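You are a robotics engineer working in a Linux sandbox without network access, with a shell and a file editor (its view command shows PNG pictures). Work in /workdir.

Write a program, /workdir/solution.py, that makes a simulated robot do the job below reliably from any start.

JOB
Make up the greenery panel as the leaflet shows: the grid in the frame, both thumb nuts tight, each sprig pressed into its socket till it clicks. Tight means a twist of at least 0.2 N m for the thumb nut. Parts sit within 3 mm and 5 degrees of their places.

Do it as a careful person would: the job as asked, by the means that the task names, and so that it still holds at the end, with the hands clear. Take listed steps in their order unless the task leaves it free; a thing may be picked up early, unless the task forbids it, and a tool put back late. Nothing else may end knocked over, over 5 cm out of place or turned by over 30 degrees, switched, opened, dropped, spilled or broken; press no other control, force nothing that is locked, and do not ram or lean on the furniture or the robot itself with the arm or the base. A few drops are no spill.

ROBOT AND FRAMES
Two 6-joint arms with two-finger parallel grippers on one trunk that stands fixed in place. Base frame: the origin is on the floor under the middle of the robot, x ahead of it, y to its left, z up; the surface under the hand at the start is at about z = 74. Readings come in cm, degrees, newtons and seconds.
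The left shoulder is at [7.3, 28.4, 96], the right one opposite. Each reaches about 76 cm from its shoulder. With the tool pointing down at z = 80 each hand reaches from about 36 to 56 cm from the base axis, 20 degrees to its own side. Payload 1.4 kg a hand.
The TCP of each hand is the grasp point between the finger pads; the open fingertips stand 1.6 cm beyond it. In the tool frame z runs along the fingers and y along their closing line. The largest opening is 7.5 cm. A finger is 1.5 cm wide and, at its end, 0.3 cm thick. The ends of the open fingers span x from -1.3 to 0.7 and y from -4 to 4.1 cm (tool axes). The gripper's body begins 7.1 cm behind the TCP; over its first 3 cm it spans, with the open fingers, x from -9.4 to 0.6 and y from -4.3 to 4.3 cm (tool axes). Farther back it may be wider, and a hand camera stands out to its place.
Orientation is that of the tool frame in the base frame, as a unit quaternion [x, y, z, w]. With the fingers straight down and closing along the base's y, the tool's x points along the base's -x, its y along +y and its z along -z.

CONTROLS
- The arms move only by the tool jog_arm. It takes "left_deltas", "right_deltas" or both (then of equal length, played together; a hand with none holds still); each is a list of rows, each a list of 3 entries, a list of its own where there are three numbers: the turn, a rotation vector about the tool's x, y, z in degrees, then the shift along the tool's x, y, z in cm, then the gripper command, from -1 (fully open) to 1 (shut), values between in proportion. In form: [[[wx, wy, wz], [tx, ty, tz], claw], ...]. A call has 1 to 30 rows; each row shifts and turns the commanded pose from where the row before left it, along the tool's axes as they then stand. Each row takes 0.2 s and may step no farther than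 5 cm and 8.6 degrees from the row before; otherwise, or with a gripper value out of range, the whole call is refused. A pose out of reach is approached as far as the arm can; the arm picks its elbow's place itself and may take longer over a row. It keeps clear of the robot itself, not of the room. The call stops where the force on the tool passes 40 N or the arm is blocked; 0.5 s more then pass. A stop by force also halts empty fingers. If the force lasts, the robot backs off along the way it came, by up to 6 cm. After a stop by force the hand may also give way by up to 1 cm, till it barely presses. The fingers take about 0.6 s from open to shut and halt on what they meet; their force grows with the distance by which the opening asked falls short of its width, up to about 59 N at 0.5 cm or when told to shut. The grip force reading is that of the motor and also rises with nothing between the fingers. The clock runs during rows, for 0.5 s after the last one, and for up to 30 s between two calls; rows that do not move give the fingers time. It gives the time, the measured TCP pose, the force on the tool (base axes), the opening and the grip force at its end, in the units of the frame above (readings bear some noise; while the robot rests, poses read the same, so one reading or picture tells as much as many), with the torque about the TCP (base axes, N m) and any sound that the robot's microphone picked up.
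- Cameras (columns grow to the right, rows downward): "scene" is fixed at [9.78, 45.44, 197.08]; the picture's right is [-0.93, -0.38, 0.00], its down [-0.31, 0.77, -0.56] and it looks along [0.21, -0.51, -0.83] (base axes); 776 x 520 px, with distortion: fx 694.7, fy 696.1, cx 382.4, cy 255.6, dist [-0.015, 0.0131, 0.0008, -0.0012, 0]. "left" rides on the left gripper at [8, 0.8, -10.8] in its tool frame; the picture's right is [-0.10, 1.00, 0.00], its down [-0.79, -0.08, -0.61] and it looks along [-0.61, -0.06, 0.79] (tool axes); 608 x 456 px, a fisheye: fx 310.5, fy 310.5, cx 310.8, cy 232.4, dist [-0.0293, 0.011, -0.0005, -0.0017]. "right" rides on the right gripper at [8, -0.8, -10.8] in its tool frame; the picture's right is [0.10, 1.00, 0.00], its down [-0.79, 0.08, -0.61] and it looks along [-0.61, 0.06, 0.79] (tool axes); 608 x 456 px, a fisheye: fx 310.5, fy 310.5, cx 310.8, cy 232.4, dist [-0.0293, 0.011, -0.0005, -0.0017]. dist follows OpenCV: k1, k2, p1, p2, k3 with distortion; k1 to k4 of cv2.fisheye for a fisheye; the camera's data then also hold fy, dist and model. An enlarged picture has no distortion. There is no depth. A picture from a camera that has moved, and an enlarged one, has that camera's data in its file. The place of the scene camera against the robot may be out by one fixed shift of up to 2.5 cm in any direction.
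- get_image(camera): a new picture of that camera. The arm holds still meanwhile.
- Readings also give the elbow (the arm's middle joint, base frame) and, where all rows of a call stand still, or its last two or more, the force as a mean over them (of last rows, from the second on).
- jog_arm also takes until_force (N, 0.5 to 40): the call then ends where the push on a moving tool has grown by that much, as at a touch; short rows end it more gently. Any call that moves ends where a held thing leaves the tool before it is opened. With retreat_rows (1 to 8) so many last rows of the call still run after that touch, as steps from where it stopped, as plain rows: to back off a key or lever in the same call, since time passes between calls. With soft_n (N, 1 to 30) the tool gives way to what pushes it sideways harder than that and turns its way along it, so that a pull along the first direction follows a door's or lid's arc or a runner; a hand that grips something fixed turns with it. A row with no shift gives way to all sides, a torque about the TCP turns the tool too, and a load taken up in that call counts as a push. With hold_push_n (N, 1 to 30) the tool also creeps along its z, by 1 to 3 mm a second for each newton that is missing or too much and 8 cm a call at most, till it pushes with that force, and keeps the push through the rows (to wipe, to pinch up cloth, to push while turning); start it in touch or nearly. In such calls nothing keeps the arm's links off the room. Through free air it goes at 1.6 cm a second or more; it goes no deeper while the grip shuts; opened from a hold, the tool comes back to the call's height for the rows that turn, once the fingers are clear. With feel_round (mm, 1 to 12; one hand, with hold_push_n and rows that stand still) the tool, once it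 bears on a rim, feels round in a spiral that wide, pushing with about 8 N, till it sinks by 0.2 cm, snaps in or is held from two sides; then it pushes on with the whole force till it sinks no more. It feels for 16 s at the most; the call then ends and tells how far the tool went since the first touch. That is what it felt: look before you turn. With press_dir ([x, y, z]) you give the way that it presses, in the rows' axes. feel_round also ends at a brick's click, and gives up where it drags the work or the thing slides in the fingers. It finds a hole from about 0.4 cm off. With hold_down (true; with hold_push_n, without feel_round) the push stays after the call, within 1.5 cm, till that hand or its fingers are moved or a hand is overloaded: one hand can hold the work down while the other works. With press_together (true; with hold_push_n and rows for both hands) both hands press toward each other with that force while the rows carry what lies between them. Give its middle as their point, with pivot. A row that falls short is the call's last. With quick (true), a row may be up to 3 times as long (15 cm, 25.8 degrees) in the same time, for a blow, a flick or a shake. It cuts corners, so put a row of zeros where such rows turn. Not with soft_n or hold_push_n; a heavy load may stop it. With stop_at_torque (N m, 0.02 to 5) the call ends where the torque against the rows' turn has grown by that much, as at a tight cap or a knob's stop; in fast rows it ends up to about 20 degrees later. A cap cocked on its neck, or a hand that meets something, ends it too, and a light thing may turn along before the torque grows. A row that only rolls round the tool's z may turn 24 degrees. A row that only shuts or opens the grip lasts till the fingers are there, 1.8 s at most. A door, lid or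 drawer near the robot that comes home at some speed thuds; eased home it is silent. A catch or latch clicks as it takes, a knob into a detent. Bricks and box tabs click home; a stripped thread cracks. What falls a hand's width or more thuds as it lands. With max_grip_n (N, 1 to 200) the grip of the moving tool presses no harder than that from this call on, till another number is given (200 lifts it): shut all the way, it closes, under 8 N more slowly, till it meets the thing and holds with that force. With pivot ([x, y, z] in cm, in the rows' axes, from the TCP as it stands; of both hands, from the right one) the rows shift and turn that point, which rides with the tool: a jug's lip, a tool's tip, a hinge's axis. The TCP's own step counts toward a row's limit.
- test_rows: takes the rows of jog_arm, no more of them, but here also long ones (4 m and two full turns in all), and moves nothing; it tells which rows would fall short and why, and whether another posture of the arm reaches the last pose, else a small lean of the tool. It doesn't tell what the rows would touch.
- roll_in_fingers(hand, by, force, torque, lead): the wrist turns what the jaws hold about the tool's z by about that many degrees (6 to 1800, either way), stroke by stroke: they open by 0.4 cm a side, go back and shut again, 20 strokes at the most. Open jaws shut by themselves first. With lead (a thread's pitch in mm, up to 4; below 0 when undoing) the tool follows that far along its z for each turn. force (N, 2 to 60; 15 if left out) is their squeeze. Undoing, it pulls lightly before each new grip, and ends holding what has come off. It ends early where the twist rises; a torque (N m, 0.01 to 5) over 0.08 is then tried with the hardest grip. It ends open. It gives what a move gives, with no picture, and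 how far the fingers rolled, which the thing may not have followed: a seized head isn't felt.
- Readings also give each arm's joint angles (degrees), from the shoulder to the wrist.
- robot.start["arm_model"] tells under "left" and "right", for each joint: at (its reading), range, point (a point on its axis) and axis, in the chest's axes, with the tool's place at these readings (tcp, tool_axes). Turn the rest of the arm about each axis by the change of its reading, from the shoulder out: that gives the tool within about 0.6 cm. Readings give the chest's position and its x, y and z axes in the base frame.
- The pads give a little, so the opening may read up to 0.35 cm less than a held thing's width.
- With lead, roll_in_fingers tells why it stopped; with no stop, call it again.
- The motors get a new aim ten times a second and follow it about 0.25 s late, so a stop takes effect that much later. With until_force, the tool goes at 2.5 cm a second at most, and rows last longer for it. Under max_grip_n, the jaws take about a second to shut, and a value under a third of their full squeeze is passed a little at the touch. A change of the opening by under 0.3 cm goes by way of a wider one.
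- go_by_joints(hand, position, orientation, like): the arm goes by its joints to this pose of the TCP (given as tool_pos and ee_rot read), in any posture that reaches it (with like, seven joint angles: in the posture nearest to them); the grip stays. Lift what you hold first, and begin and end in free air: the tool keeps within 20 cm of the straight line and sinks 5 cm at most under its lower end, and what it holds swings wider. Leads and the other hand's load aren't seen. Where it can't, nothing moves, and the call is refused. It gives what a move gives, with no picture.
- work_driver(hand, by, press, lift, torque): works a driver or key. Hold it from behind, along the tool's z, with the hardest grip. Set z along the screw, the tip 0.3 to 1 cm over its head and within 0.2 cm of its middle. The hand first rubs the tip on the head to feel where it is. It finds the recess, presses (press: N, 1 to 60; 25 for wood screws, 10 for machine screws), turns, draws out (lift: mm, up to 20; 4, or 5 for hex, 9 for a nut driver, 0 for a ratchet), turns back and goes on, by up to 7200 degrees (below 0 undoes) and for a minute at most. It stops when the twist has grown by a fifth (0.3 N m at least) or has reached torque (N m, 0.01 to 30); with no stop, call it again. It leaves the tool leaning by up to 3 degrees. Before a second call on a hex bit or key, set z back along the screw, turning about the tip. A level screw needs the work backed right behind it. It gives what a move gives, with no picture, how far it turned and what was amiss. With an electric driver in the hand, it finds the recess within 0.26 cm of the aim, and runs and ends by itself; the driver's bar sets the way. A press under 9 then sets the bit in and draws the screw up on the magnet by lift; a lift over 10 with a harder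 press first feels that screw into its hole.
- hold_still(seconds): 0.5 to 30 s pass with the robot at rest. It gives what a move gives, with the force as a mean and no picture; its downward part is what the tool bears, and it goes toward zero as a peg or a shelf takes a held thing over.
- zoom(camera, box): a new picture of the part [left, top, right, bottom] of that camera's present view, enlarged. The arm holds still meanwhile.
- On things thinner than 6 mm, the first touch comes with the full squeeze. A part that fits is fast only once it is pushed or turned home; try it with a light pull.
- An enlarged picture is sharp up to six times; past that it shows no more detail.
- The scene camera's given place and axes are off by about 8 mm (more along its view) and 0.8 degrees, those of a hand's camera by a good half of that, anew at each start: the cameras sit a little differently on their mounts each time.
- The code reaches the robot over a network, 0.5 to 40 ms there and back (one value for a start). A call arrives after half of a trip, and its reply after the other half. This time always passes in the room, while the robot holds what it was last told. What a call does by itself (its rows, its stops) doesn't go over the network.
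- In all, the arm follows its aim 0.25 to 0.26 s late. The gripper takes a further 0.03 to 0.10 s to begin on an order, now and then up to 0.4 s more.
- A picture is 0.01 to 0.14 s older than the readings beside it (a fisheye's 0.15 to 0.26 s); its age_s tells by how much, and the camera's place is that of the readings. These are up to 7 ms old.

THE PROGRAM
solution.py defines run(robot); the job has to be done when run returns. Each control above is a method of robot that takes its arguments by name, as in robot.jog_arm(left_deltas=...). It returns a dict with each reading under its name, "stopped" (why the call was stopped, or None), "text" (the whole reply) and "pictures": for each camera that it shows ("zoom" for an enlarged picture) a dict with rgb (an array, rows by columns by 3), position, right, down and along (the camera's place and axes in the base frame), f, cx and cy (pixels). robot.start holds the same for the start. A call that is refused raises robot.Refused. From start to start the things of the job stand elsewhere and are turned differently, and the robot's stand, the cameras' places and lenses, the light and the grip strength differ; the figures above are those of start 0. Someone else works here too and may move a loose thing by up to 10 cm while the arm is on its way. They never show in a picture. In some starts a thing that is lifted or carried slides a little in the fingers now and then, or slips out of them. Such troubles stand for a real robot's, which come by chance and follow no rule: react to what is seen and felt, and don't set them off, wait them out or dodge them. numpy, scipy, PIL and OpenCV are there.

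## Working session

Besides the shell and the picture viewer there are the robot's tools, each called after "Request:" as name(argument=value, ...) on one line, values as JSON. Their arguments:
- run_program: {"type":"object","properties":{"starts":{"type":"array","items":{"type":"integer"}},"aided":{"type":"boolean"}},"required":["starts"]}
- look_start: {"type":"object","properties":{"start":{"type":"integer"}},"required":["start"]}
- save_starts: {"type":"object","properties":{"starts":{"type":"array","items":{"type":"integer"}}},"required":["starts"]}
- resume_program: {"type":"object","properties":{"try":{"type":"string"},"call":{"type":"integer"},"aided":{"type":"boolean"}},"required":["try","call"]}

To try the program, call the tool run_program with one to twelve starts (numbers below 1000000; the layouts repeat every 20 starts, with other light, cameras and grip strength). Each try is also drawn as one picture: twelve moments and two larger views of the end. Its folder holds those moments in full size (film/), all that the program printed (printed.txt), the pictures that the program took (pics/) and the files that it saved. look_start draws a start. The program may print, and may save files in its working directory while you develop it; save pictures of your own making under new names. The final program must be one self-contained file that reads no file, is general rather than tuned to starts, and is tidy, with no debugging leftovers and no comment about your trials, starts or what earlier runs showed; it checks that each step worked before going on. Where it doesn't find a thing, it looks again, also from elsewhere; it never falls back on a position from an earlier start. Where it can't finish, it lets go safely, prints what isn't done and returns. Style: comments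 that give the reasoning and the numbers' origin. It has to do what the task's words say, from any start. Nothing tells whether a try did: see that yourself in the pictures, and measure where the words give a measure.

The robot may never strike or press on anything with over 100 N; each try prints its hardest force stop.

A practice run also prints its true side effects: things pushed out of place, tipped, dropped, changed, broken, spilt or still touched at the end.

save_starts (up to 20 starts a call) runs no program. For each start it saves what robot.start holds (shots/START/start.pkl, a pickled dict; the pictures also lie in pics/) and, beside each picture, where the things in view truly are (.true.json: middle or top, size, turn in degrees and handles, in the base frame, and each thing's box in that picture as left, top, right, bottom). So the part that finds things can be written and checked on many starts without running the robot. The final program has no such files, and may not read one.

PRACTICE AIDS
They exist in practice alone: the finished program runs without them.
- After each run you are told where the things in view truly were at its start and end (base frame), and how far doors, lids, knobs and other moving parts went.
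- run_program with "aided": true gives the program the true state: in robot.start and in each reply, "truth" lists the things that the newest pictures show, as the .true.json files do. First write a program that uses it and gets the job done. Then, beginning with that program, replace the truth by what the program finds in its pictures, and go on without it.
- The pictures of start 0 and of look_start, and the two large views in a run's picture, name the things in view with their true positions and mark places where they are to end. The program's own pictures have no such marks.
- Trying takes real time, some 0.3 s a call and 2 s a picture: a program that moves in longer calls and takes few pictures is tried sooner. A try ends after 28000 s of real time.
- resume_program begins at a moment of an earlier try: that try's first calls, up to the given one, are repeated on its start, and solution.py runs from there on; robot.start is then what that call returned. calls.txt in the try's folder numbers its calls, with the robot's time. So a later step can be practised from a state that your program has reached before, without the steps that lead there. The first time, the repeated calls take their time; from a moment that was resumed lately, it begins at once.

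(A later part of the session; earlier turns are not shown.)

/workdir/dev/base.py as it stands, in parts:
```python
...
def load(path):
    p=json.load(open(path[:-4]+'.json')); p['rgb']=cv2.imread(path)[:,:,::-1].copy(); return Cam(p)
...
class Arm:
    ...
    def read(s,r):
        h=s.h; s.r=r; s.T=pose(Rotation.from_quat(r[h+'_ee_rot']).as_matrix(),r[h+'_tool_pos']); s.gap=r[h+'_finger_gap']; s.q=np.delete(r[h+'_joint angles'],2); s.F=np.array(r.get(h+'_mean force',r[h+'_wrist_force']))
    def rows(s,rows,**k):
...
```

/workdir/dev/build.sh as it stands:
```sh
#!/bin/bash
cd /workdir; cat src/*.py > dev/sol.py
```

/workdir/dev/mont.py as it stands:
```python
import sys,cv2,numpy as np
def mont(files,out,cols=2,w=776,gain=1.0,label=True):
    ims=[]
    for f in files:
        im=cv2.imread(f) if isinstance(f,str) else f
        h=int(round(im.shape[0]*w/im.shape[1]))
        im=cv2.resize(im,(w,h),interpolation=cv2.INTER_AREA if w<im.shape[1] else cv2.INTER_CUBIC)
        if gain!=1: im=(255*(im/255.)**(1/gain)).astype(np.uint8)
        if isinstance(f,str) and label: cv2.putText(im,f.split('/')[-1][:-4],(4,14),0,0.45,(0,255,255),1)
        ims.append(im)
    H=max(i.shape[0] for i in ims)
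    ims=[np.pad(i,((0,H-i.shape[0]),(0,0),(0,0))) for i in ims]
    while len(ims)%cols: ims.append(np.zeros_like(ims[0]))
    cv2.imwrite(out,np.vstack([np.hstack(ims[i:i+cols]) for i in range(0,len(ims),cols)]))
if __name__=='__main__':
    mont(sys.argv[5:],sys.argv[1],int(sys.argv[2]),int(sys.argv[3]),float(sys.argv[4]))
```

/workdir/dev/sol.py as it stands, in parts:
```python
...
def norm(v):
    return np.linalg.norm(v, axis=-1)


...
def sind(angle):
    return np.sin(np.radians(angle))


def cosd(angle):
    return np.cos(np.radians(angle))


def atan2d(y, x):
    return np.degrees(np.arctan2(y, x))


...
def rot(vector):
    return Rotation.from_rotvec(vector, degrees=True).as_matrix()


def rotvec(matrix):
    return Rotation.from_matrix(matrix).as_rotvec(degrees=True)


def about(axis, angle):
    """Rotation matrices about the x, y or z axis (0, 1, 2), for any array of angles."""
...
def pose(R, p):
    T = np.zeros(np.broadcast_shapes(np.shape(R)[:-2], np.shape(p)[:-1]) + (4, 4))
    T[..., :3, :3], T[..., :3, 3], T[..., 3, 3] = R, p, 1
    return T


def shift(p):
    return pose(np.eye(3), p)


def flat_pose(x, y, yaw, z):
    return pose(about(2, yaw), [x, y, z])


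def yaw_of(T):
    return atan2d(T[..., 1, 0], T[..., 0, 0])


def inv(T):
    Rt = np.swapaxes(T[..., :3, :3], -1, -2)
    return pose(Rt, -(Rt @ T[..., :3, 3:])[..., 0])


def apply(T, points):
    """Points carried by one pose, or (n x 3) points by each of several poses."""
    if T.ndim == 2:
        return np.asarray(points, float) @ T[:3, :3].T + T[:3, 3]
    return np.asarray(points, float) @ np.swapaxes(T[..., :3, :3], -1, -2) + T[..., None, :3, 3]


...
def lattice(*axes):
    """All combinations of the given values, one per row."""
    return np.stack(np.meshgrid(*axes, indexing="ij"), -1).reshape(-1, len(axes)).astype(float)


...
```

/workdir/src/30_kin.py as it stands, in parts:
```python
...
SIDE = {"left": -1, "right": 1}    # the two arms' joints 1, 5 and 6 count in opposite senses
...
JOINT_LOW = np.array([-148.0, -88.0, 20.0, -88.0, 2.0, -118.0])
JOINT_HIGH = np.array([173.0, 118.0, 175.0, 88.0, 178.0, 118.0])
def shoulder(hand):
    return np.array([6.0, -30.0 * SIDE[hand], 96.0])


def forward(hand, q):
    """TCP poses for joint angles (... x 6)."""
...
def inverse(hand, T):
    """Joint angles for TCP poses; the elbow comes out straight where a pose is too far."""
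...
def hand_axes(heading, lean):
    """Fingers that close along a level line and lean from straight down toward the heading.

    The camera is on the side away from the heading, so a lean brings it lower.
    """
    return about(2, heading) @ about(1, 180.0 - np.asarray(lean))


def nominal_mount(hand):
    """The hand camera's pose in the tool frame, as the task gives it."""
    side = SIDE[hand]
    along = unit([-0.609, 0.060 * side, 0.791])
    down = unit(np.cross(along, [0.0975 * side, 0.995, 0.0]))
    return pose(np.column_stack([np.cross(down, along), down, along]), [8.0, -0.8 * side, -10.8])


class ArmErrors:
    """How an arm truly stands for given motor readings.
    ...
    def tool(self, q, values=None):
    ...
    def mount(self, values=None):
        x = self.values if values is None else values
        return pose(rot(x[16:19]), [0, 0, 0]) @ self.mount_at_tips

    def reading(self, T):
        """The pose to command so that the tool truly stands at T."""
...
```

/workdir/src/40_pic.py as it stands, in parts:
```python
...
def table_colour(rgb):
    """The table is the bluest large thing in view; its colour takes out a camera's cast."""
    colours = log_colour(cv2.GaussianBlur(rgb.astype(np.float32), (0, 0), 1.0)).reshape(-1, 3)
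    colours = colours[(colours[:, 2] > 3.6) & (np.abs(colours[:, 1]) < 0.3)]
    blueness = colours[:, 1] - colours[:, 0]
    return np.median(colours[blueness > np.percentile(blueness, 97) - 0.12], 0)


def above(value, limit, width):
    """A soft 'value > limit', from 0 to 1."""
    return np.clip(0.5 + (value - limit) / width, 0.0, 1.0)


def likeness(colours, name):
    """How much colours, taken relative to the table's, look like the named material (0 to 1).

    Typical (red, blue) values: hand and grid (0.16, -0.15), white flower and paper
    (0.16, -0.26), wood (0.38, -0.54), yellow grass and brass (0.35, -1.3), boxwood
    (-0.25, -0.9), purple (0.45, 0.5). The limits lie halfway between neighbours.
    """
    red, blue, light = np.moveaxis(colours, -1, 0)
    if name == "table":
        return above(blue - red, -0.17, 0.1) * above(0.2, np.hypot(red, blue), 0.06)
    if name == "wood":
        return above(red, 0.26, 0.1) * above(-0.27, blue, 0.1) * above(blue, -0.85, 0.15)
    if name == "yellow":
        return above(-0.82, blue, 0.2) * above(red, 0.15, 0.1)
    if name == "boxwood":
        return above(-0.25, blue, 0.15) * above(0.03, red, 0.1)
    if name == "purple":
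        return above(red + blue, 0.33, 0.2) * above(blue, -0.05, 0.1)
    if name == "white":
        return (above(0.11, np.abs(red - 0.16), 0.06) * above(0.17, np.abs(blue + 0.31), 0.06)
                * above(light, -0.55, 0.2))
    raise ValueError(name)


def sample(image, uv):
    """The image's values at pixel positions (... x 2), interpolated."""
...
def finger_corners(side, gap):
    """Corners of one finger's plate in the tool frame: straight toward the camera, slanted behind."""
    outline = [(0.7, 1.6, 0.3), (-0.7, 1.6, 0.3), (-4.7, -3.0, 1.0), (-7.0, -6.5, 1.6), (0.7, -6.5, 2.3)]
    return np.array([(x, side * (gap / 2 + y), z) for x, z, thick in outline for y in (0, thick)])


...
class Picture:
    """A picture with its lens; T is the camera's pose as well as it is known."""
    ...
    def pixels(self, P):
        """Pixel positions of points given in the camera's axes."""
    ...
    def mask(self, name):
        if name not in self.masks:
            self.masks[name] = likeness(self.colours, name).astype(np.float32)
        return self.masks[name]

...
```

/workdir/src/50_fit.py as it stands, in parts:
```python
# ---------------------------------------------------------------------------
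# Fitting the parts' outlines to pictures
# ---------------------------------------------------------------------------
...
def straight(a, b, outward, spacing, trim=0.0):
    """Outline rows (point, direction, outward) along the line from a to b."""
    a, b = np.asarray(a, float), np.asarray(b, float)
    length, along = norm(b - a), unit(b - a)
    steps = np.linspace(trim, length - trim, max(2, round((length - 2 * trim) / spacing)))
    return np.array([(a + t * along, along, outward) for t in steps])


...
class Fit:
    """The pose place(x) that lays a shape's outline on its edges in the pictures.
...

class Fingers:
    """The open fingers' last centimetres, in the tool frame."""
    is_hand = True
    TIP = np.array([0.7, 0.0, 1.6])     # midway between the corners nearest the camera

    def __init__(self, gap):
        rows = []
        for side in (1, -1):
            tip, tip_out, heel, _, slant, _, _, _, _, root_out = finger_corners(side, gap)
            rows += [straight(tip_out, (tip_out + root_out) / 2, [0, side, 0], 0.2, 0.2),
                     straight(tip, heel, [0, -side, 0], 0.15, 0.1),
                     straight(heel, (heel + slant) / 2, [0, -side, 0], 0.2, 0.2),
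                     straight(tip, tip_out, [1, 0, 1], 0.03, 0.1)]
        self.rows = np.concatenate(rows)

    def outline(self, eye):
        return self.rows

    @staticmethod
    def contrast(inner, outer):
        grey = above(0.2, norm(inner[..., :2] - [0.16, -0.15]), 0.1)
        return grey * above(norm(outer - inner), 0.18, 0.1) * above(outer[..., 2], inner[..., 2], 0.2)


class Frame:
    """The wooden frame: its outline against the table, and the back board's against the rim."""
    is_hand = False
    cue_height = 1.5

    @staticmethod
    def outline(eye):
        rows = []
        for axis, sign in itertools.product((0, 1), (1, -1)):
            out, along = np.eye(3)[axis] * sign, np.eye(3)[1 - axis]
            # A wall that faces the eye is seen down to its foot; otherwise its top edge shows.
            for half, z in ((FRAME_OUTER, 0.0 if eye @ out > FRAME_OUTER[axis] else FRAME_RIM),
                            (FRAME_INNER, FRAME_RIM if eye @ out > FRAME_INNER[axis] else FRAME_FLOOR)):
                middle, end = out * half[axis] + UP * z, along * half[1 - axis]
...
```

```bash
cd /workdir/src && python3 - <<'E'
s=open('50_fit.py').read()
a=s.index('class Fingers:'); b=s.index('class Frame:')
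s=s[:a]+'''class Fingers:
    """The outline of the open fingers' last 2.5 cm, in the tool frame."""
    is_hand = True
    TIP = np.array([0.7, 0.0, 1.6])     # midway between the corners nearest the camera
    # Each edge: its ends, with y counted from the pad, and its outward side.
    EDGES = [((0.7, 0.33, 1.3), (0.7, 0.78, -1.1), (0, 1, 0)), ((0.7, 0.1, 1.62), (0.7, 0.2, 1.62), (0.8, 0, 0.6)),
             ((0.6, 0, 1.51), (-0.3, 0, 1.45), (0, -1, 0)), ((-0.42, 0, 1.33), (-2.0, 0, -0.62), (0, -1, 0))]

    def __init__(self, gap):
        rows = np.concatenate([straight(a, b, out, 0.2) for a, b, out in self.EDGES])
        rows[:, 0, 1] += gap / 2
        self.rows = np.concatenate([rows, rows * [1, -1, 1]])

    def outline(self, eye):
        return self.rows

    @staticmethod
    def contrast(inner, outer):
        return (likeness(inner, "hand") * above(norm(outer - inner), 0.18, 0.1)
                * above(outer[..., 2], inner[..., 2], 0.2))


def find_mount(hand, pics):
    """The camera's true pose in the tool frame, from where the fingers show in its pictures."""
    fingers, mount = Fingers(pics[0].gap), nominal_mount(hand)
    grey = np.mean([pic.mask("hand") for pic in pics], 0)     # the background changes, the fingers stay
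    sideways = np.arange(-1.4, 1.41, 0.07)                    # three times the mount's usual error
    shifts = lattice(sideways, sideways, np.arange(-1.8, 1.81, 0.3)) @ mount[:3, :3].T
    inner, outer = (sample(grey, pics[0].pixels(apply(inv(mount), shifts[:, None] + fingers.rows[:, 0]
                                                      + d * fingers.rows[:, 2]))) for d in (-0.12, 0.12))
    tip = fingers.TIP + shifts[(inner - outer).mean(1).argmax()]
    fit = Fit(pics, fingers, lambda x: pose(about(2, x[3]), tip + x[:3]) @ shift(-fingers.TIP),
              [0.3] * 4, (0.2, 0.12, 0.08), [mount] * len(pics))
    return inv(fit.T) @ mount if fit.support > 0.4 else None


'''+s[b:]
open('50_fit.py','w').write(s)
s=open('40_pic.py').read()
s=s.replace('''    if name == "wood":''','''    if name == "hand":
        return above(0.14, np.hypot(red - 0.16, blue + 0.15), 0.1) * above(-0.1, light, 0.3)
    if name == "wood":''').replace("(-0.7, 1.6, 0.3), (-4.7, -3.0, 1.0)","(-0.45, 1.6, 0.3), (-4.3, -3.0, 1.0)")
open('40_pic.py','w').write(s)
s=open('30_kin.py').read()
s=s.replace("return pose(rot(x[16:19]), [0, 0, 0]) @ self.mount_at_tips","return pose(rot(x[16:19]), Fingers.TIP) @ shift(-Fingers.TIP) @ self.mount_at_tips")
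open('30_kin.py','w').write(s)
E
cat > 60_arm.py <<'E'
# ---------------------------------------------------------------------------
# Self-calibration
# ---------------------------------------------------------------------------

class Panel:
    """The frame or the grid as it lies level in one place. Its sightings calibrate the arms."""

    def __init__(self, shape, T, z):
        self.shape, self.z = shape, z
        self.place = np.array([T[0, 3], T[1, 3], yaw_of(T)])

    @property
    def T(self):
        return flat_pose(*self.place, self.z)


class Calibration:
    """Finds the arms' errors and the panels' places that agree with all sightings."""

    def __init__(self, arms):
        self.sightings = {arm: [] for arm in arms}
        self.panels = []

    def add(self, pic, panel, fit):
        if panel not in self.panels:
            self.panels.append(panel)
        in_camera = inv(pic.T) @ fit.T
        weight = min(1.0, 30.0 / norm(in_camera[:3, 3])) ** 2     # far views tell less
        self.sightings[pic.arm].append((pic.q, in_camera, self.panels.index(panel), weight))

    def solve(self):
        arms = [arm for arm, seen in self.sightings.items() if seen]
        data = [[np.array(column) for column in zip(*self.sightings[arm])] for arm in arms]
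        count = len(arms) * len(ArmErrors.SPREAD)

        def split(y):
            return y[:count].reshape(len(arms), -1) * ArmErrors.SPREAD, y[count:].reshape(-1, 3)

        def misses(y):
            errors, places = split(y)
            panels = inv(np.array([flat_pose(*place, panel.z) for place, panel in zip(places, self.panels)]))
            parts = [y[:count]]
            for arm, x, (q, in_camera, index, weight) in zip(arms, errors, data):
                off = panels[index] @ arm.errors.tool(q, x) @ arm.errors.mount(x) @ in_camera
                # One near sighting is good to about 0.25 degrees and 0.08 cm; a wrong one fades out.
                miss = np.hstack([rotvec(off[:, :3, :3]) / 0.25, off[:, :3, 3] / 0.08]) * weight[:, None]
                parts.append((miss / (1 + (norm(miss)[:, None] / 5) ** 2) ** 0.3).ravel())
            return np.concatenate(parts)

        start = [arm.errors.values / ArmErrors.SPREAD for arm in arms] + [panel.place for panel in self.panels]
        errors, places = split(least_squares(misses, np.concatenate(start), ftol=1e-3, max_nfev=25).x)
        for arm, x in zip(arms, errors):
            arm.errors.values = x
        for panel, place in zip(self.panels, places):
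            panel.place = place


# ---------------------------------------------------------------------------
# Moving an arm
# ---------------------------------------------------------------------------

FULL_GAP = 7.5
ZERO = [0.0, 0.0, 0.0]


class Arm:
    """One arm with its camera. Poses given to it and read from T are true ones, not readings."""

    def __init__(self, robot, hand):
        self.robot, self.hand = robot, hand
        self.errors = ArmErrors(hand)
        self.tint = table_colour(robot.get_image(camera=hand)["pictures"][hand]["rgb"])
        self.claw = -1.0
        self.read(robot.start)

    def read(self, reply):
        self.reply = reply
        self.reading = pose(Rotation.from_quat(self.value("ee_rot")).as_matrix(), self.value("tool_pos"))
        self.q = inverse(self.hand, self.reading)     # finer than the rounded joint angles
        self.gap = self.value("finger_gap")
        return reply

    def value(self, name):
        return self.reply[f"{self.hand}_{name}"]

    @property
    def T(self):
        return self.errors.tool(self.q)

    def jog(self, steps, **options):
        """Play (turn, shift) rows, 30 to a call, until they end or a call is stopped."""
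        rows = [[list(map(float, turn)), list(map(float, move)), self.claw] for turn, move in steps]
        for first in range(0, len(rows), 30):
            self.read(self.robot.jog_arm(**{f"{self.hand}_deltas": rows[first:first + 30]}, **options))
            if self.reply["stopped"]:
                break
        return self.reply

    def follow(self, path, stride=3.0, turn=8.0, **options):
        """Go through the poses in straight pieces, at most stride cm and turn degrees a row."""
        steps, here = [], self.reading
        for there in self.errors.reading(np.array(path)):
            way, spin = there[:3, 3] - here[:3, 3], rotvec(here[:3, :3].T @ there[:3, :3])
            n = int(max(norm(way) / stride, norm(spin) / turn)) + 1
            steps += [(spin / n, way / n @ here[:3, :3] @ rot(spin * i / n)) for i in range(n)]
            here = there
        return self.jog(steps, **options)

    def move(self, T, stride=1.5, **options):
        return self.follow([T], stride, **options)

    def move_by(self, way, stride=1.5, **options):
        n = int(norm(way) / stride) + 1
        return self.jog([(ZERO, np.divide(way, n) @ self.T[:3, :3])] * n, **options)

    def settle(self, T, within=0.06, tries=6):
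        """Friction leaves the tool 1 to 2 mm off its aim; small corrections take that out."""
        for _ in range(tries):
            off = inv(self.T) @ T
            spin = rotvec(off[:3, :3])
            if norm(off[:3, 3]) < within and norm(spin) < 10 * within:
                return True
            self.jog([(0.7 * spin, 0.7 * off[:3, 3])])
        return False

    def set_gap(self, gap):
        self.claw = float(np.clip(1 - 2 * gap / FULL_GAP, -1, 1))
        return self.jog([(ZERO, ZERO)] * 2)

    def shut(self, force):
        self.claw = 1.0
        return self.jog([(ZERO, ZERO)] * 3, max_grip_n=force)

    def look(self):
        return Picture(self.robot.get_image(camera=self.hand)["pictures"][self.hand], self.tint, self)

    def zoom(self, lens, point, radius):
        """An enlarged picture of the room within radius of a point; lens is any full picture of this camera."""
        centre = apply(inv(self.T @ self.errors.mount()), point)
        uv = lens.pixels(centre + radius * np.array([[1, 0, 0], [-1, 0, 0], [0, 1, 0], [0, -1, 0]]))
        box = np.clip([uv.min(0), uv.max(0)], [[0, 0], [8, 8]], [lens.size - 8, lens.size]).ravel().tolist()
        return Picture(self.robot.zoom(camera=self.hand, box=box)["pictures"]["zoom"], self.tint, self)

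    def station(self, azimuth, radius, z, heading=0.0, lean=0.0):
        """A tool pose given round the shoulder; heading counts from the arm's own direction."""
        return pose(hand_axes(azimuth + heading, lean),
                    shoulder(self.hand) * [1, 1, 0] + [radius * cosd(azimuth), radius * sind(azimuth), z])

    def sweep(self, start, end):
        """Poses on the way round the shoulder from start to end, each within the joints' ranges."""
        ends = []
        for T in (start, end):
            offset = T[:3, 3] - shoulder(self.hand)
            azimuth = atan2d(offset[1], offset[0])
            turns = Rotation.from_matrix(about(2, -azimuth) @ T[:3, :3] @ about(1, 180)).as_euler("ZYX", True)
            ends.append([azimuth, norm(offset[:2]), offset[2], *turns])
        change = np.abs(np.subtract(*ends))
        count = int(max(norm(change / [4.5, 3.5, 3.5, 1e3, 1e3, 1e3]), norm(change[3:]) / 7.5)) + 2
        azimuth, radius, z, yaw, pitch, roll = np.linspace(*ends, count).T
        path = pose(about(2, azimuth + yaw) @ about(1, pitch) @ about(0, roll) @ about(1, 180),
                    shoulder(self.hand) + np.column_stack([radius * cosd(azimuth), radius * sind(azimuth), z]))
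        path[1:-1] = forward(self.hand, np.clip(inverse(self.hand, path[1:-1]), JOINT_LOW, JOINT_HIGH))
        return path[1:]


E
cat > /workdir/dev/exp.py <<'E'
from util import *
def survey(robot):
    arms={h:Arm(robot,h) for h in SIDE}; pics={h:[] for h in SIDE}
    for h,a in arms.items():
        s=SIDE[h]
        st=[(50,22,96,-20,0),(45,36,104,25,25),(20,36,104,-30,20),(0,22,96,25,0),(-15,37,104,20,28),(-40,34,104,-10,15),(-35,22,96,-15,0)]
        for az,r,z,hd,ln in st:
            a.follow(a.sweep(a.T,a.station(s*az,r,z,s*hd,ln)),4.5,8.5); a.jog([(ZERO,ZERO)]); pics[h].append(a.look())
    return arms,pics
def strip(o):
    if isinstance(o,Picture):
        for k in ('smooth','colours','clear'): o.__dict__.pop(k,None)
        o.masks={}
class P(pickle.Pickler):
    def persistent_id(s,o):
        strip(o)
        return 'robot' if o is s.robot and o is not None else None
def save(o,f,robot=None):
    with open(f,'wb') as fh: p=P(fh); p.robot=robot; p.dump(o)
def restore(f,robot=None):
    u=pickle.Unpickler(open(f,'rb')); u.persistent_load=lambda i:robot; return u.load()
E
/workdir/dev/build.sh; cd /workdir; cat > solution.py <<'E'
import sys; sys.path.insert(0,'/workdir/dev')
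from exp import *
def run(robot):
    save(survey(robot),'survey.pkl',robot)
E
```

```text
(no output)
```

Request:
run_program(starts=[0,8,11,19], aided=true)

```text
start 0: the program ran to its end; ended at 46 s after 44 calls; force stops 0; side effects: none; picture: runs/006_start0/film.png
truly, at the start (base frame, cm): lattice grid middle [33.5, 7.9, 74.9], turned 166.0 degrees; thumb nut middle [52.9, -20.1, 75.0], turned -101.0 degrees; thumb nut middle [45.5, -8.5, 75.0], turned -46.0 degrees; boxwood sprig middle [19.4, -61.2, 76.7], turned 84.0 degrees; purple flower sprig middle [40.7, -46.0, 76.0], turned -112.0 degrees; yellow grass sprig middle [23.2, -24.3, 76.7], turned 147.0 degrees; boxwood sprig middle [43.3, -56.3, 77.1], turned -90.0 degrees; yellow grass sprig middle [43.1, -63.9, 76.7], turned 93.0 degrees; white flower sprig middle [17.7, -51.4, 76.7], turned -16.0 degrees; yellow grass sprig middle [55.3, -51.9, 76.7], turned 165.0 degrees; boxwood sprig middle [22.5, -35.9, 76.7], turned 11.0 degrees; yellow grass sprig middle [27.8, -68.4, 76.8], turned 0.0 degrees; purple flower sprig middle [55.0, -61.3, 76.7], turned 136.0 degrees; boxwood sprig middle [53.0, -42.7, 76.7], turned -97.0 degrees; sprig holder middle [35.2, -53.0, 74.8], turned -90.0 degrees; purple tier middle [25.7, -75.0, 76.5], turned -90.0 degrees
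truly, at the end (base frame, cm): lattice grid middle [33.5, 7.9, 74.9], turned 166.0 degrees; thumb nut middle [52.9, -20.1, 75.0], turned -101.0 degrees; thumb nut middle [45.5, -8.5, 75.0], turned -46.0 degrees; boxwood sprig middle [19.4, -61.2, 76.7], turned 84.0 degrees; purple flower sprig middle [40.7, -46.0, 76.0], turned -112.0 degrees; yellow grass sprig middle [23.2, -24.3, 76.7], turned 147.0 degrees; boxwood sprig middle [43.3, -56.3, 77.1], turned -90.0 degrees; yellow grass sprig middle [43.1, -63.9, 76.7], turned 93.0 degrees; white flower sprig middle [17.7, -51.4, 76.7], turned -16.0 degrees; yellow grass sprig middle [55.3, -51.9, 76.7], turned 165.0 degrees; boxwood sprig middle [22.5, -35.9, 76.7], turned 11.0 degrees; yellow grass sprig middle [27.8, -68.4, 76.8], turned 0.0 degrees; purple flower sprig middle [55.0, -61.3, 76.7], turned 136.0 degrees; boxwood sprig middle [53.0, -42.7, 76.7], turned -97.0 degrees; brown box right back ear middle [21.5, 46.0, 74.1], turned to 0.0 degrees (shut 90.0, open 0.0); brown box right lid wing middle [22.5, 34.9, 74.1], turned to 0.0 degrees (shut 90.0, open 0.0)
truly, parts that move: brown box lid flap turns from 90 (shut) to 0 (open) degrees: 0 at the start, 0 to 0 on the way, 0 at the end; brown box right lid wing turns from 90 (shut) to 0 (open) degrees: 0 at the start, 0 to 0 on the way, 0 at the end; brown box lid turns from 90 (shut) to 0 (open) degrees: 0 at the start, 0 to 0 on the way, 0 at the end; brown box left lid wing turns from 90 (shut) to 0 (open) degrees: 0 at the start, 0 to 0 on the way, 0 at the end; brown box back wall turns from 90 (shut) to 0 (open) degrees: -0 at the start, -0 to -0 on the way, -0 at the end; brown box right back ear turns from 90 (shut) to 0 (open) degrees: 0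 at the start, 0 to 0 on the way, 0 at the end

start 8: the program ran to its end; ended at 43 s after 44 calls; force stops 0; side effects: none; picture: runs/006_start8/film.png
truly, at the start (base frame, cm): lattice grid middle [47.7, 14.0, 74.9], turned 156.0 degrees; thumb nut middle [28.2, -7.3, 75.0], turned 143.0 degrees; thumb nut middle [32.5, -15.7, 75.0], turned -112.0 degrees; boxwood sprig middle [35.8, -52.1, 76.7], turned -176.0 degrees; purple flower sprig middle [47.9, -39.7, 77.1], turned -90.0 degrees; yellow grass sprig middle [52.6, -55.3, 76.7], turned -6.0 degrees; boxwood sprig middle [60.7, -55.1, 76.7], turned 123.0 degrees; yellow grass sprig middle [26.1, -42.2, 76.7], turned -70.0 degrees; white flower sprig middle [32.7, -30.8, 76.8], turned 150.0 degrees; yellow grass sprig middle [64.6, -42.6, 76.7], turned 86.0 degrees; boxwood sprig middle [28.8, -51.1, 76.7], turned -125.0 degrees; yellow grass sprig middle [30.2, -27.6, 76.7], turned -23.0 degrees; purple flower sprig middle [44.1, -54.6, 76.7], turned -55.0 degrees; boxwood sprig middle [63.1, -24.5, 76.7], turned -167.0 degrees; sprig holder middle [45.2, -43.0, 74.8], turned -90.0 degrees; wall frame middle [49.2, -18.0, 75.3], turned -90.0 degrees
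truly, at the end (base frame, cm): lattice grid middle [47.7, 14.0, 74.9], turned 156.0 degrees; thumb nut middle [28.2, -7.3, 75.0], turned 143.0 degrees; thumb nut middle [32.5, -15.7, 75.0], turned -112.0 degrees; boxwood sprig middle [35.8, -52.1, 76.7], turned -176.0 degrees; purple flower sprig middle [47.9, -39.7, 77.1], turned -90.0 degrees; yellow grass sprig middle [52.6, -55.3, 76.7], turned -6.0 degrees; boxwood sprig middle [60.7, -55.1, 76.7], turned 123.0 degrees; yellow grass sprig middle [26.1, -42.2, 76.7], turned -70.0 degrees; white flower sprig middle [31.8, -30.6, 76.7], turned 152.0 degrees; yellow grass sprig middle [64.6, -42.6, 76.7], turned 86.0 degrees; boxwood sprig middle [28.8, -51.1, 76.7], turned -125.0 degrees; yellow grass sprig middle [30.2, -27.6, 76.8], turned -23.0 degrees; purple flower sprig middle [44.1, -54.6, 76.7], turned -55.0 degrees; boxwood sprig middle [63.1, -24.5, 76.7], turned -167.0 degrees; brown box right lid wing middle [32.5, 44.9, 74.1], turned to 0.0 degrees (shut 90.0, open 0.0); brown box right back ear middle [31.5, 56.0, 74.1], turned to 0.0 degrees (shut 90.0, open 0.0)
truly, parts that move: brown box lid flap turns from 90 (shut) to 0 (open) degrees: 0 at the start, 0 to 0 on the way, 0 at the end; brown box right lid wing turns from 90 (shut) to 0 (open) degrees: 0 at the start, 0 to 0 on the way, 0 at the end; brown box right back ear turns from 90 (shut) to 0 (open) degrees: 0 at the start, 0 to 0 on the way, 0 at the end

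start 11: the program ran to its end; ended at 47 s after 44 calls; force stops 0; side effects: none; picture: runs/006_start11/film.png
truly, at the start (base frame, cm): lattice grid middle [45.6, 4.1, 74.9], turned 134.0 degrees; thumb nut middle [25.4, -14.1, 75.0], turned -124.0 degrees; thumb nut middle [62.9, -43.4, 75.0], turned 126.0 degrees; boxwood sprig middle [32.1, -58.8, 76.7], turned -109.0 degrees; purple flower sprig middle [61.5, -66.6, 76.7], turned -63.0 degrees; yellow grass sprig middle [32.7, -20.0, 76.7], turned 53.0 degrees; boxwood sprig middle [53.3, -56.3, 77.1], turned -90.0 degrees; yellow grass sprig middle [32.5, -41.2, 76.7], turned -96.0 degrees; white flower sprig middle [54.0, -65.0, 76.7], turned 26.0 degrees; yellow grass sprig middle [65.3, -57.0, 76.7], turned 37.0 degrees; boxwood sprig middle [47.0, -64.4, 76.7], turned -96.0 degrees; yellow grass sprig middle [42.5, -56.3, 77.1], turned -90.0 degrees; purple flower sprig middle [30.1, -28.3, 76.7], turned 74.0 degrees; boxwood sprig middle [39.0, -45.8, 76.2], turned 145.0 degrees; wall frame middle [49.2, -28.0, 75.3], turned -90.0 degrees; purple tier middle [35.7, -75.0, 76.5], turned -90.0 degrees
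truly, at the end (base frame, cm): lattice grid middle [45.6, 4.1, 74.9], turned 134.0 degrees; thumb nut middle [25.4, -14.1, 75.0], turned -124.0 degrees; thumb nut middle [62.9, -43.4, 75.0], turned 126.0 degrees; boxwood sprig middle [32.1, -58.8, 76.7], turned -109.0 degrees; purple flower sprig middle [61.5, -66.6, 76.7], turned -63.0 degrees; yellow grass sprig middle [32.7, -20.0, 76.7], turned 53.0 degrees; boxwood sprig middle [53.3, -56.3, 77.1], turned -90.0 degrees; yellow grass sprig middle [32.5, -41.2, 76.7], turned -96.0 degrees; white flower sprig middle [54.0, -65.0, 76.7], turned 26.0 degrees; yellow grass sprig middle [65.3, -57.0, 76.7], turned 37.0 degrees; boxwood sprig middle [47.0, -64.4, 76.7], turned -96.0 degrees; yellow grass sprig middle [42.5, -56.3, 77.1], turned -90.0 degrees; purple flower sprig middle [30.1, -28.3, 76.7], turned 74.0 degrees; boxwood sprig middle [39.0, -45.8, 76.2], turned 145.0 degrees; brown box right back ear middle [31.5, 46.0, 74.1], turned to 0.0 degrees (shut 90.0, open 0.0); brown box right lid wing middle [32.5, 34.9, 74.1], turned to 0.0 degrees (shut 90.0, open 0.0)
truly, parts that move: brown box lid flap turns from 90 (shut) to 0 (open) degrees: 0 at the start, 0 to 0 on the way, 0 at the end; brown box right lid wing turns from 90 (shut) to 0 (open) degrees: 0 at the start, 0 to 0 on the way, 0 at the end; brown box lid turns from 90 (shut) to 0 (open) degrees: 0 at the start, 0 to 0 on the way, 0 at the end; brown box back wall turns from 90 (shut) to 0 (open) degrees: -0 at the start, -0 to -0 on the way, -0 at the end; brown box right side turns from 90 (shut) to 0 (open) degrees: -0 at the start, -0 to -0 on the way, -0 at the end; brown box right back ear turns from 90 (shut) to 0 (open) degrees: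 0 at the start, 0 to 0 on the way, 0 at the end

start 19: the program ran to its end; ended at 46 s after 44 calls; force stops 0; side effects: none; picture: runs/006_start19/film.png
truly, at the start (base frame, cm): lattice grid middle [22.1, 48.7, 74.9], turned 40.0 degrees; thumb nut middle [23.7, 3.9, 75.0], turned 178.0 degrees; thumb nut middle [55.9, -18.3, 75.0], turned -75.0 degrees; boxwood sprig middle [51.9, -13.6, 77.1], turned -45.0 degrees; purple flower sprig middle [54.9, -1.3, 77.1], turned -45.0 degrees; yellow grass sprig middle [35.6, -11.2, 76.7], turned 52.0 degrees; boxwood sprig middle [66.6, -8.5, 76.7], turned 122.0 degrees; yellow grass sprig middle [59.5, -5.9, 77.1], turned -45.0 degrees; white flower sprig middle [74.2, 13.3, 76.7], turned 89.0 degrees; yellow grass sprig middle [40.3, -2.0, 76.7], turned 33.0 degrees; boxwood sprig middle [41.6, -16.1, 76.7], turned -74.0 degrees; yellow grass sprig middle [61.4, -14.2, 76.7], turned 33.0 degrees; purple flower sprig middle [32.2, -0.3, 76.7], turned 176.0 degrees; boxwood sprig middle [73.3, -2.0, 76.7], turned 32.0 degrees; wall frame middle [40.4, 15.0, 75.3], turned -45.0 degrees; leaflet middle [58.3, 38.5, 87.3], turned -38.0 degrees
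truly, at the end (base frame, cm): lattice grid middle [22.1, 48.7, 74.9], turned 40.0 degrees; thumb nut middle [23.7, 3.9, 75.0], turned 178.0 degrees; thumb nut middle [55.9, -18.3, 75.0], turned -75.0 degrees; boxwood sprig middle [51.9, -13.6, 77.1], turned -45.0 degrees; purple flower sprig middle [54.9, -1.3, 77.1], turned -45.0 degrees; yellow grass sprig middle [35.6, -11.2, 76.7], turned 52.0 degrees; boxwood sprig middle [66.6, -8.5, 76.7], turned 122.0 degrees; yellow grass sprig middle [59.5, -5.9, 77.1], turned -45.0 degrees; white flower sprig middle [74.2, 13.3, 76.7], turned 89.0 degrees; yellow grass sprig middle [40.3, -2.0, 76.7], turned 33.0 degrees; boxwood sprig middle [41.6, -16.1, 76.7], turned -74.0 degrees; yellow grass sprig middle [61.4, -14.2, 76.7], turned 33.0 degrees; purple flower sprig middle [32.2, -0.3, 76.7], turned 176.0 degrees; boxwood sprig middle [73.3, -2.0, 76.7], turned 32.0 degrees; brown box lid flap middle [-2.0, 47.5, 74.1], turned to 0.0 degrees (shut 90.0, open 0.0); leaflet middle [58.3, 38.5, 87.3], turned -38.0 degrees
truly, parts that move: brown box left lid wing turns from 90 (shut) to 0 (open) degrees: 0 at the start, 0 to 0 on the way, 0 at the end; brown box lid flap turns from 90 (shut) to 0 (open) degrees: 0 at the start, 0 to 0 on the way, 0 at the end
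```

```bash
cd /workdir; ls -l --full-time runs/006*/solution.py runs/006*/survey.pkl | cut -c30-; cd runs/006_start19/pics;  python3 /workdir/dev/mont.py /workdir/view/a.png 4 390 1.3 $(ls *.png | tail -14) 000_scene.png
```

```text
 123 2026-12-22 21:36:27.892805608 +0000 runs/006_start0/solution.py
3072 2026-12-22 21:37:24.134681329 +0000 runs/006_start0/survey.pkl
 123 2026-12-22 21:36:25.287472533 +0000 runs/006_start11/solution.py
3067 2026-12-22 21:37:23.366681301 +0000 runs/006_start11/survey.pkl
 123 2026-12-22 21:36:29.354897131 +0000 runs/006_start19/solution.py
2870 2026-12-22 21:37:26.574681418 +0000 runs/006_start19/survey.pkl
 123 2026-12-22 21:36:27.279543884 +0000 runs/006_start8/solution.py
3062 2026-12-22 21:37:23.738681314 +0000 runs/006_start8/survey.pkl
```

View /workdir/view/a.png

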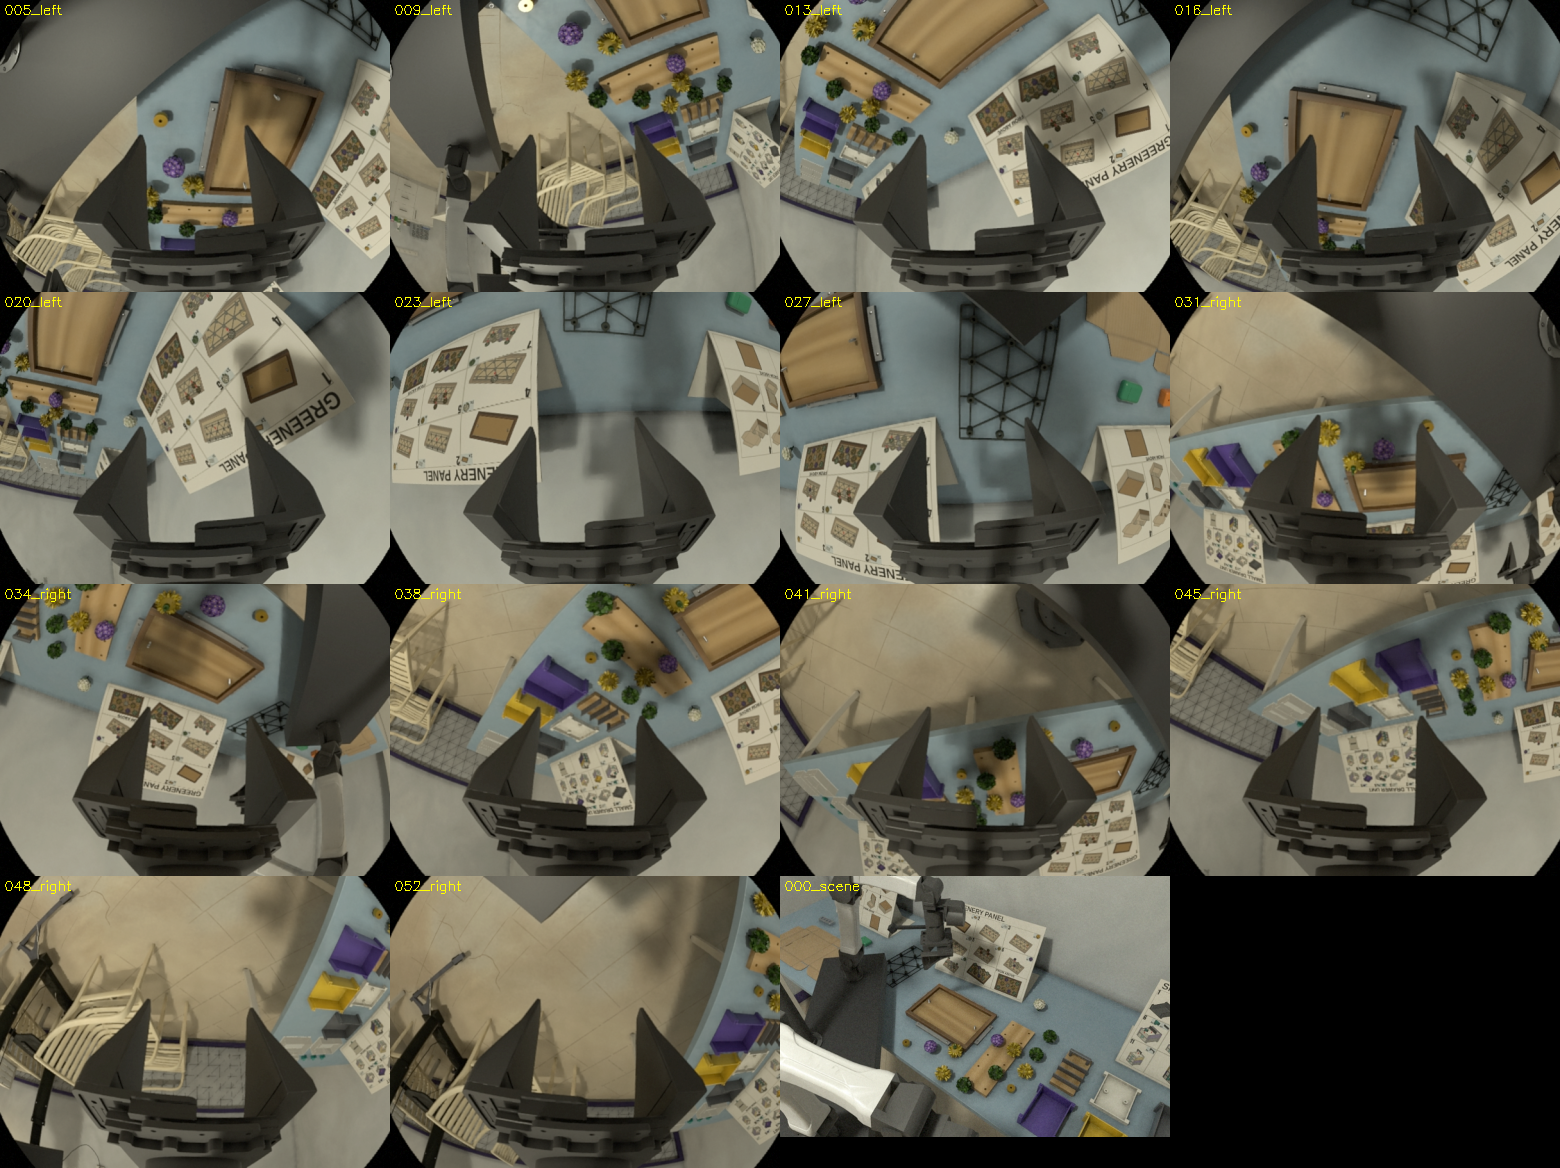

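```bash
cd /workdir; ls; ls dev src runs; cat dev/build.sh; cat solution.py; wc -l src/*.py
```

```text
dev
pics
runs
shots
solution.py
src
start0
view
dev:
__pycache__
base.py
build.sh
errm.py
exp.py
gridfit.py
lay.py
mont.py
sol.py
t1.py
util.py

runs:
002_start12
002_start14
003_start32
004_start12
004_start13
005_start14
006_start0
006_start11
006_start19
006_start8

src:
10_core.py
20_parts.py
30_kin.py
40_pic.py
50_fit.py
60_arm.py
#!/bin/bash
cd /workdir; cat src/*.py > dev/sol.py
import sys; sys.path.insert(0,'/workdir/dev')
from exp import *
def run(robot):
    save(survey(robot),'survey.pkl',robot)
  105 src/10_core.py
   18 src/20_parts.py
  108 src/30_kin.py
  160 src/40_pic.py
  222 src/50_fit.py
  165 src/60_arm.py
  778 total
```

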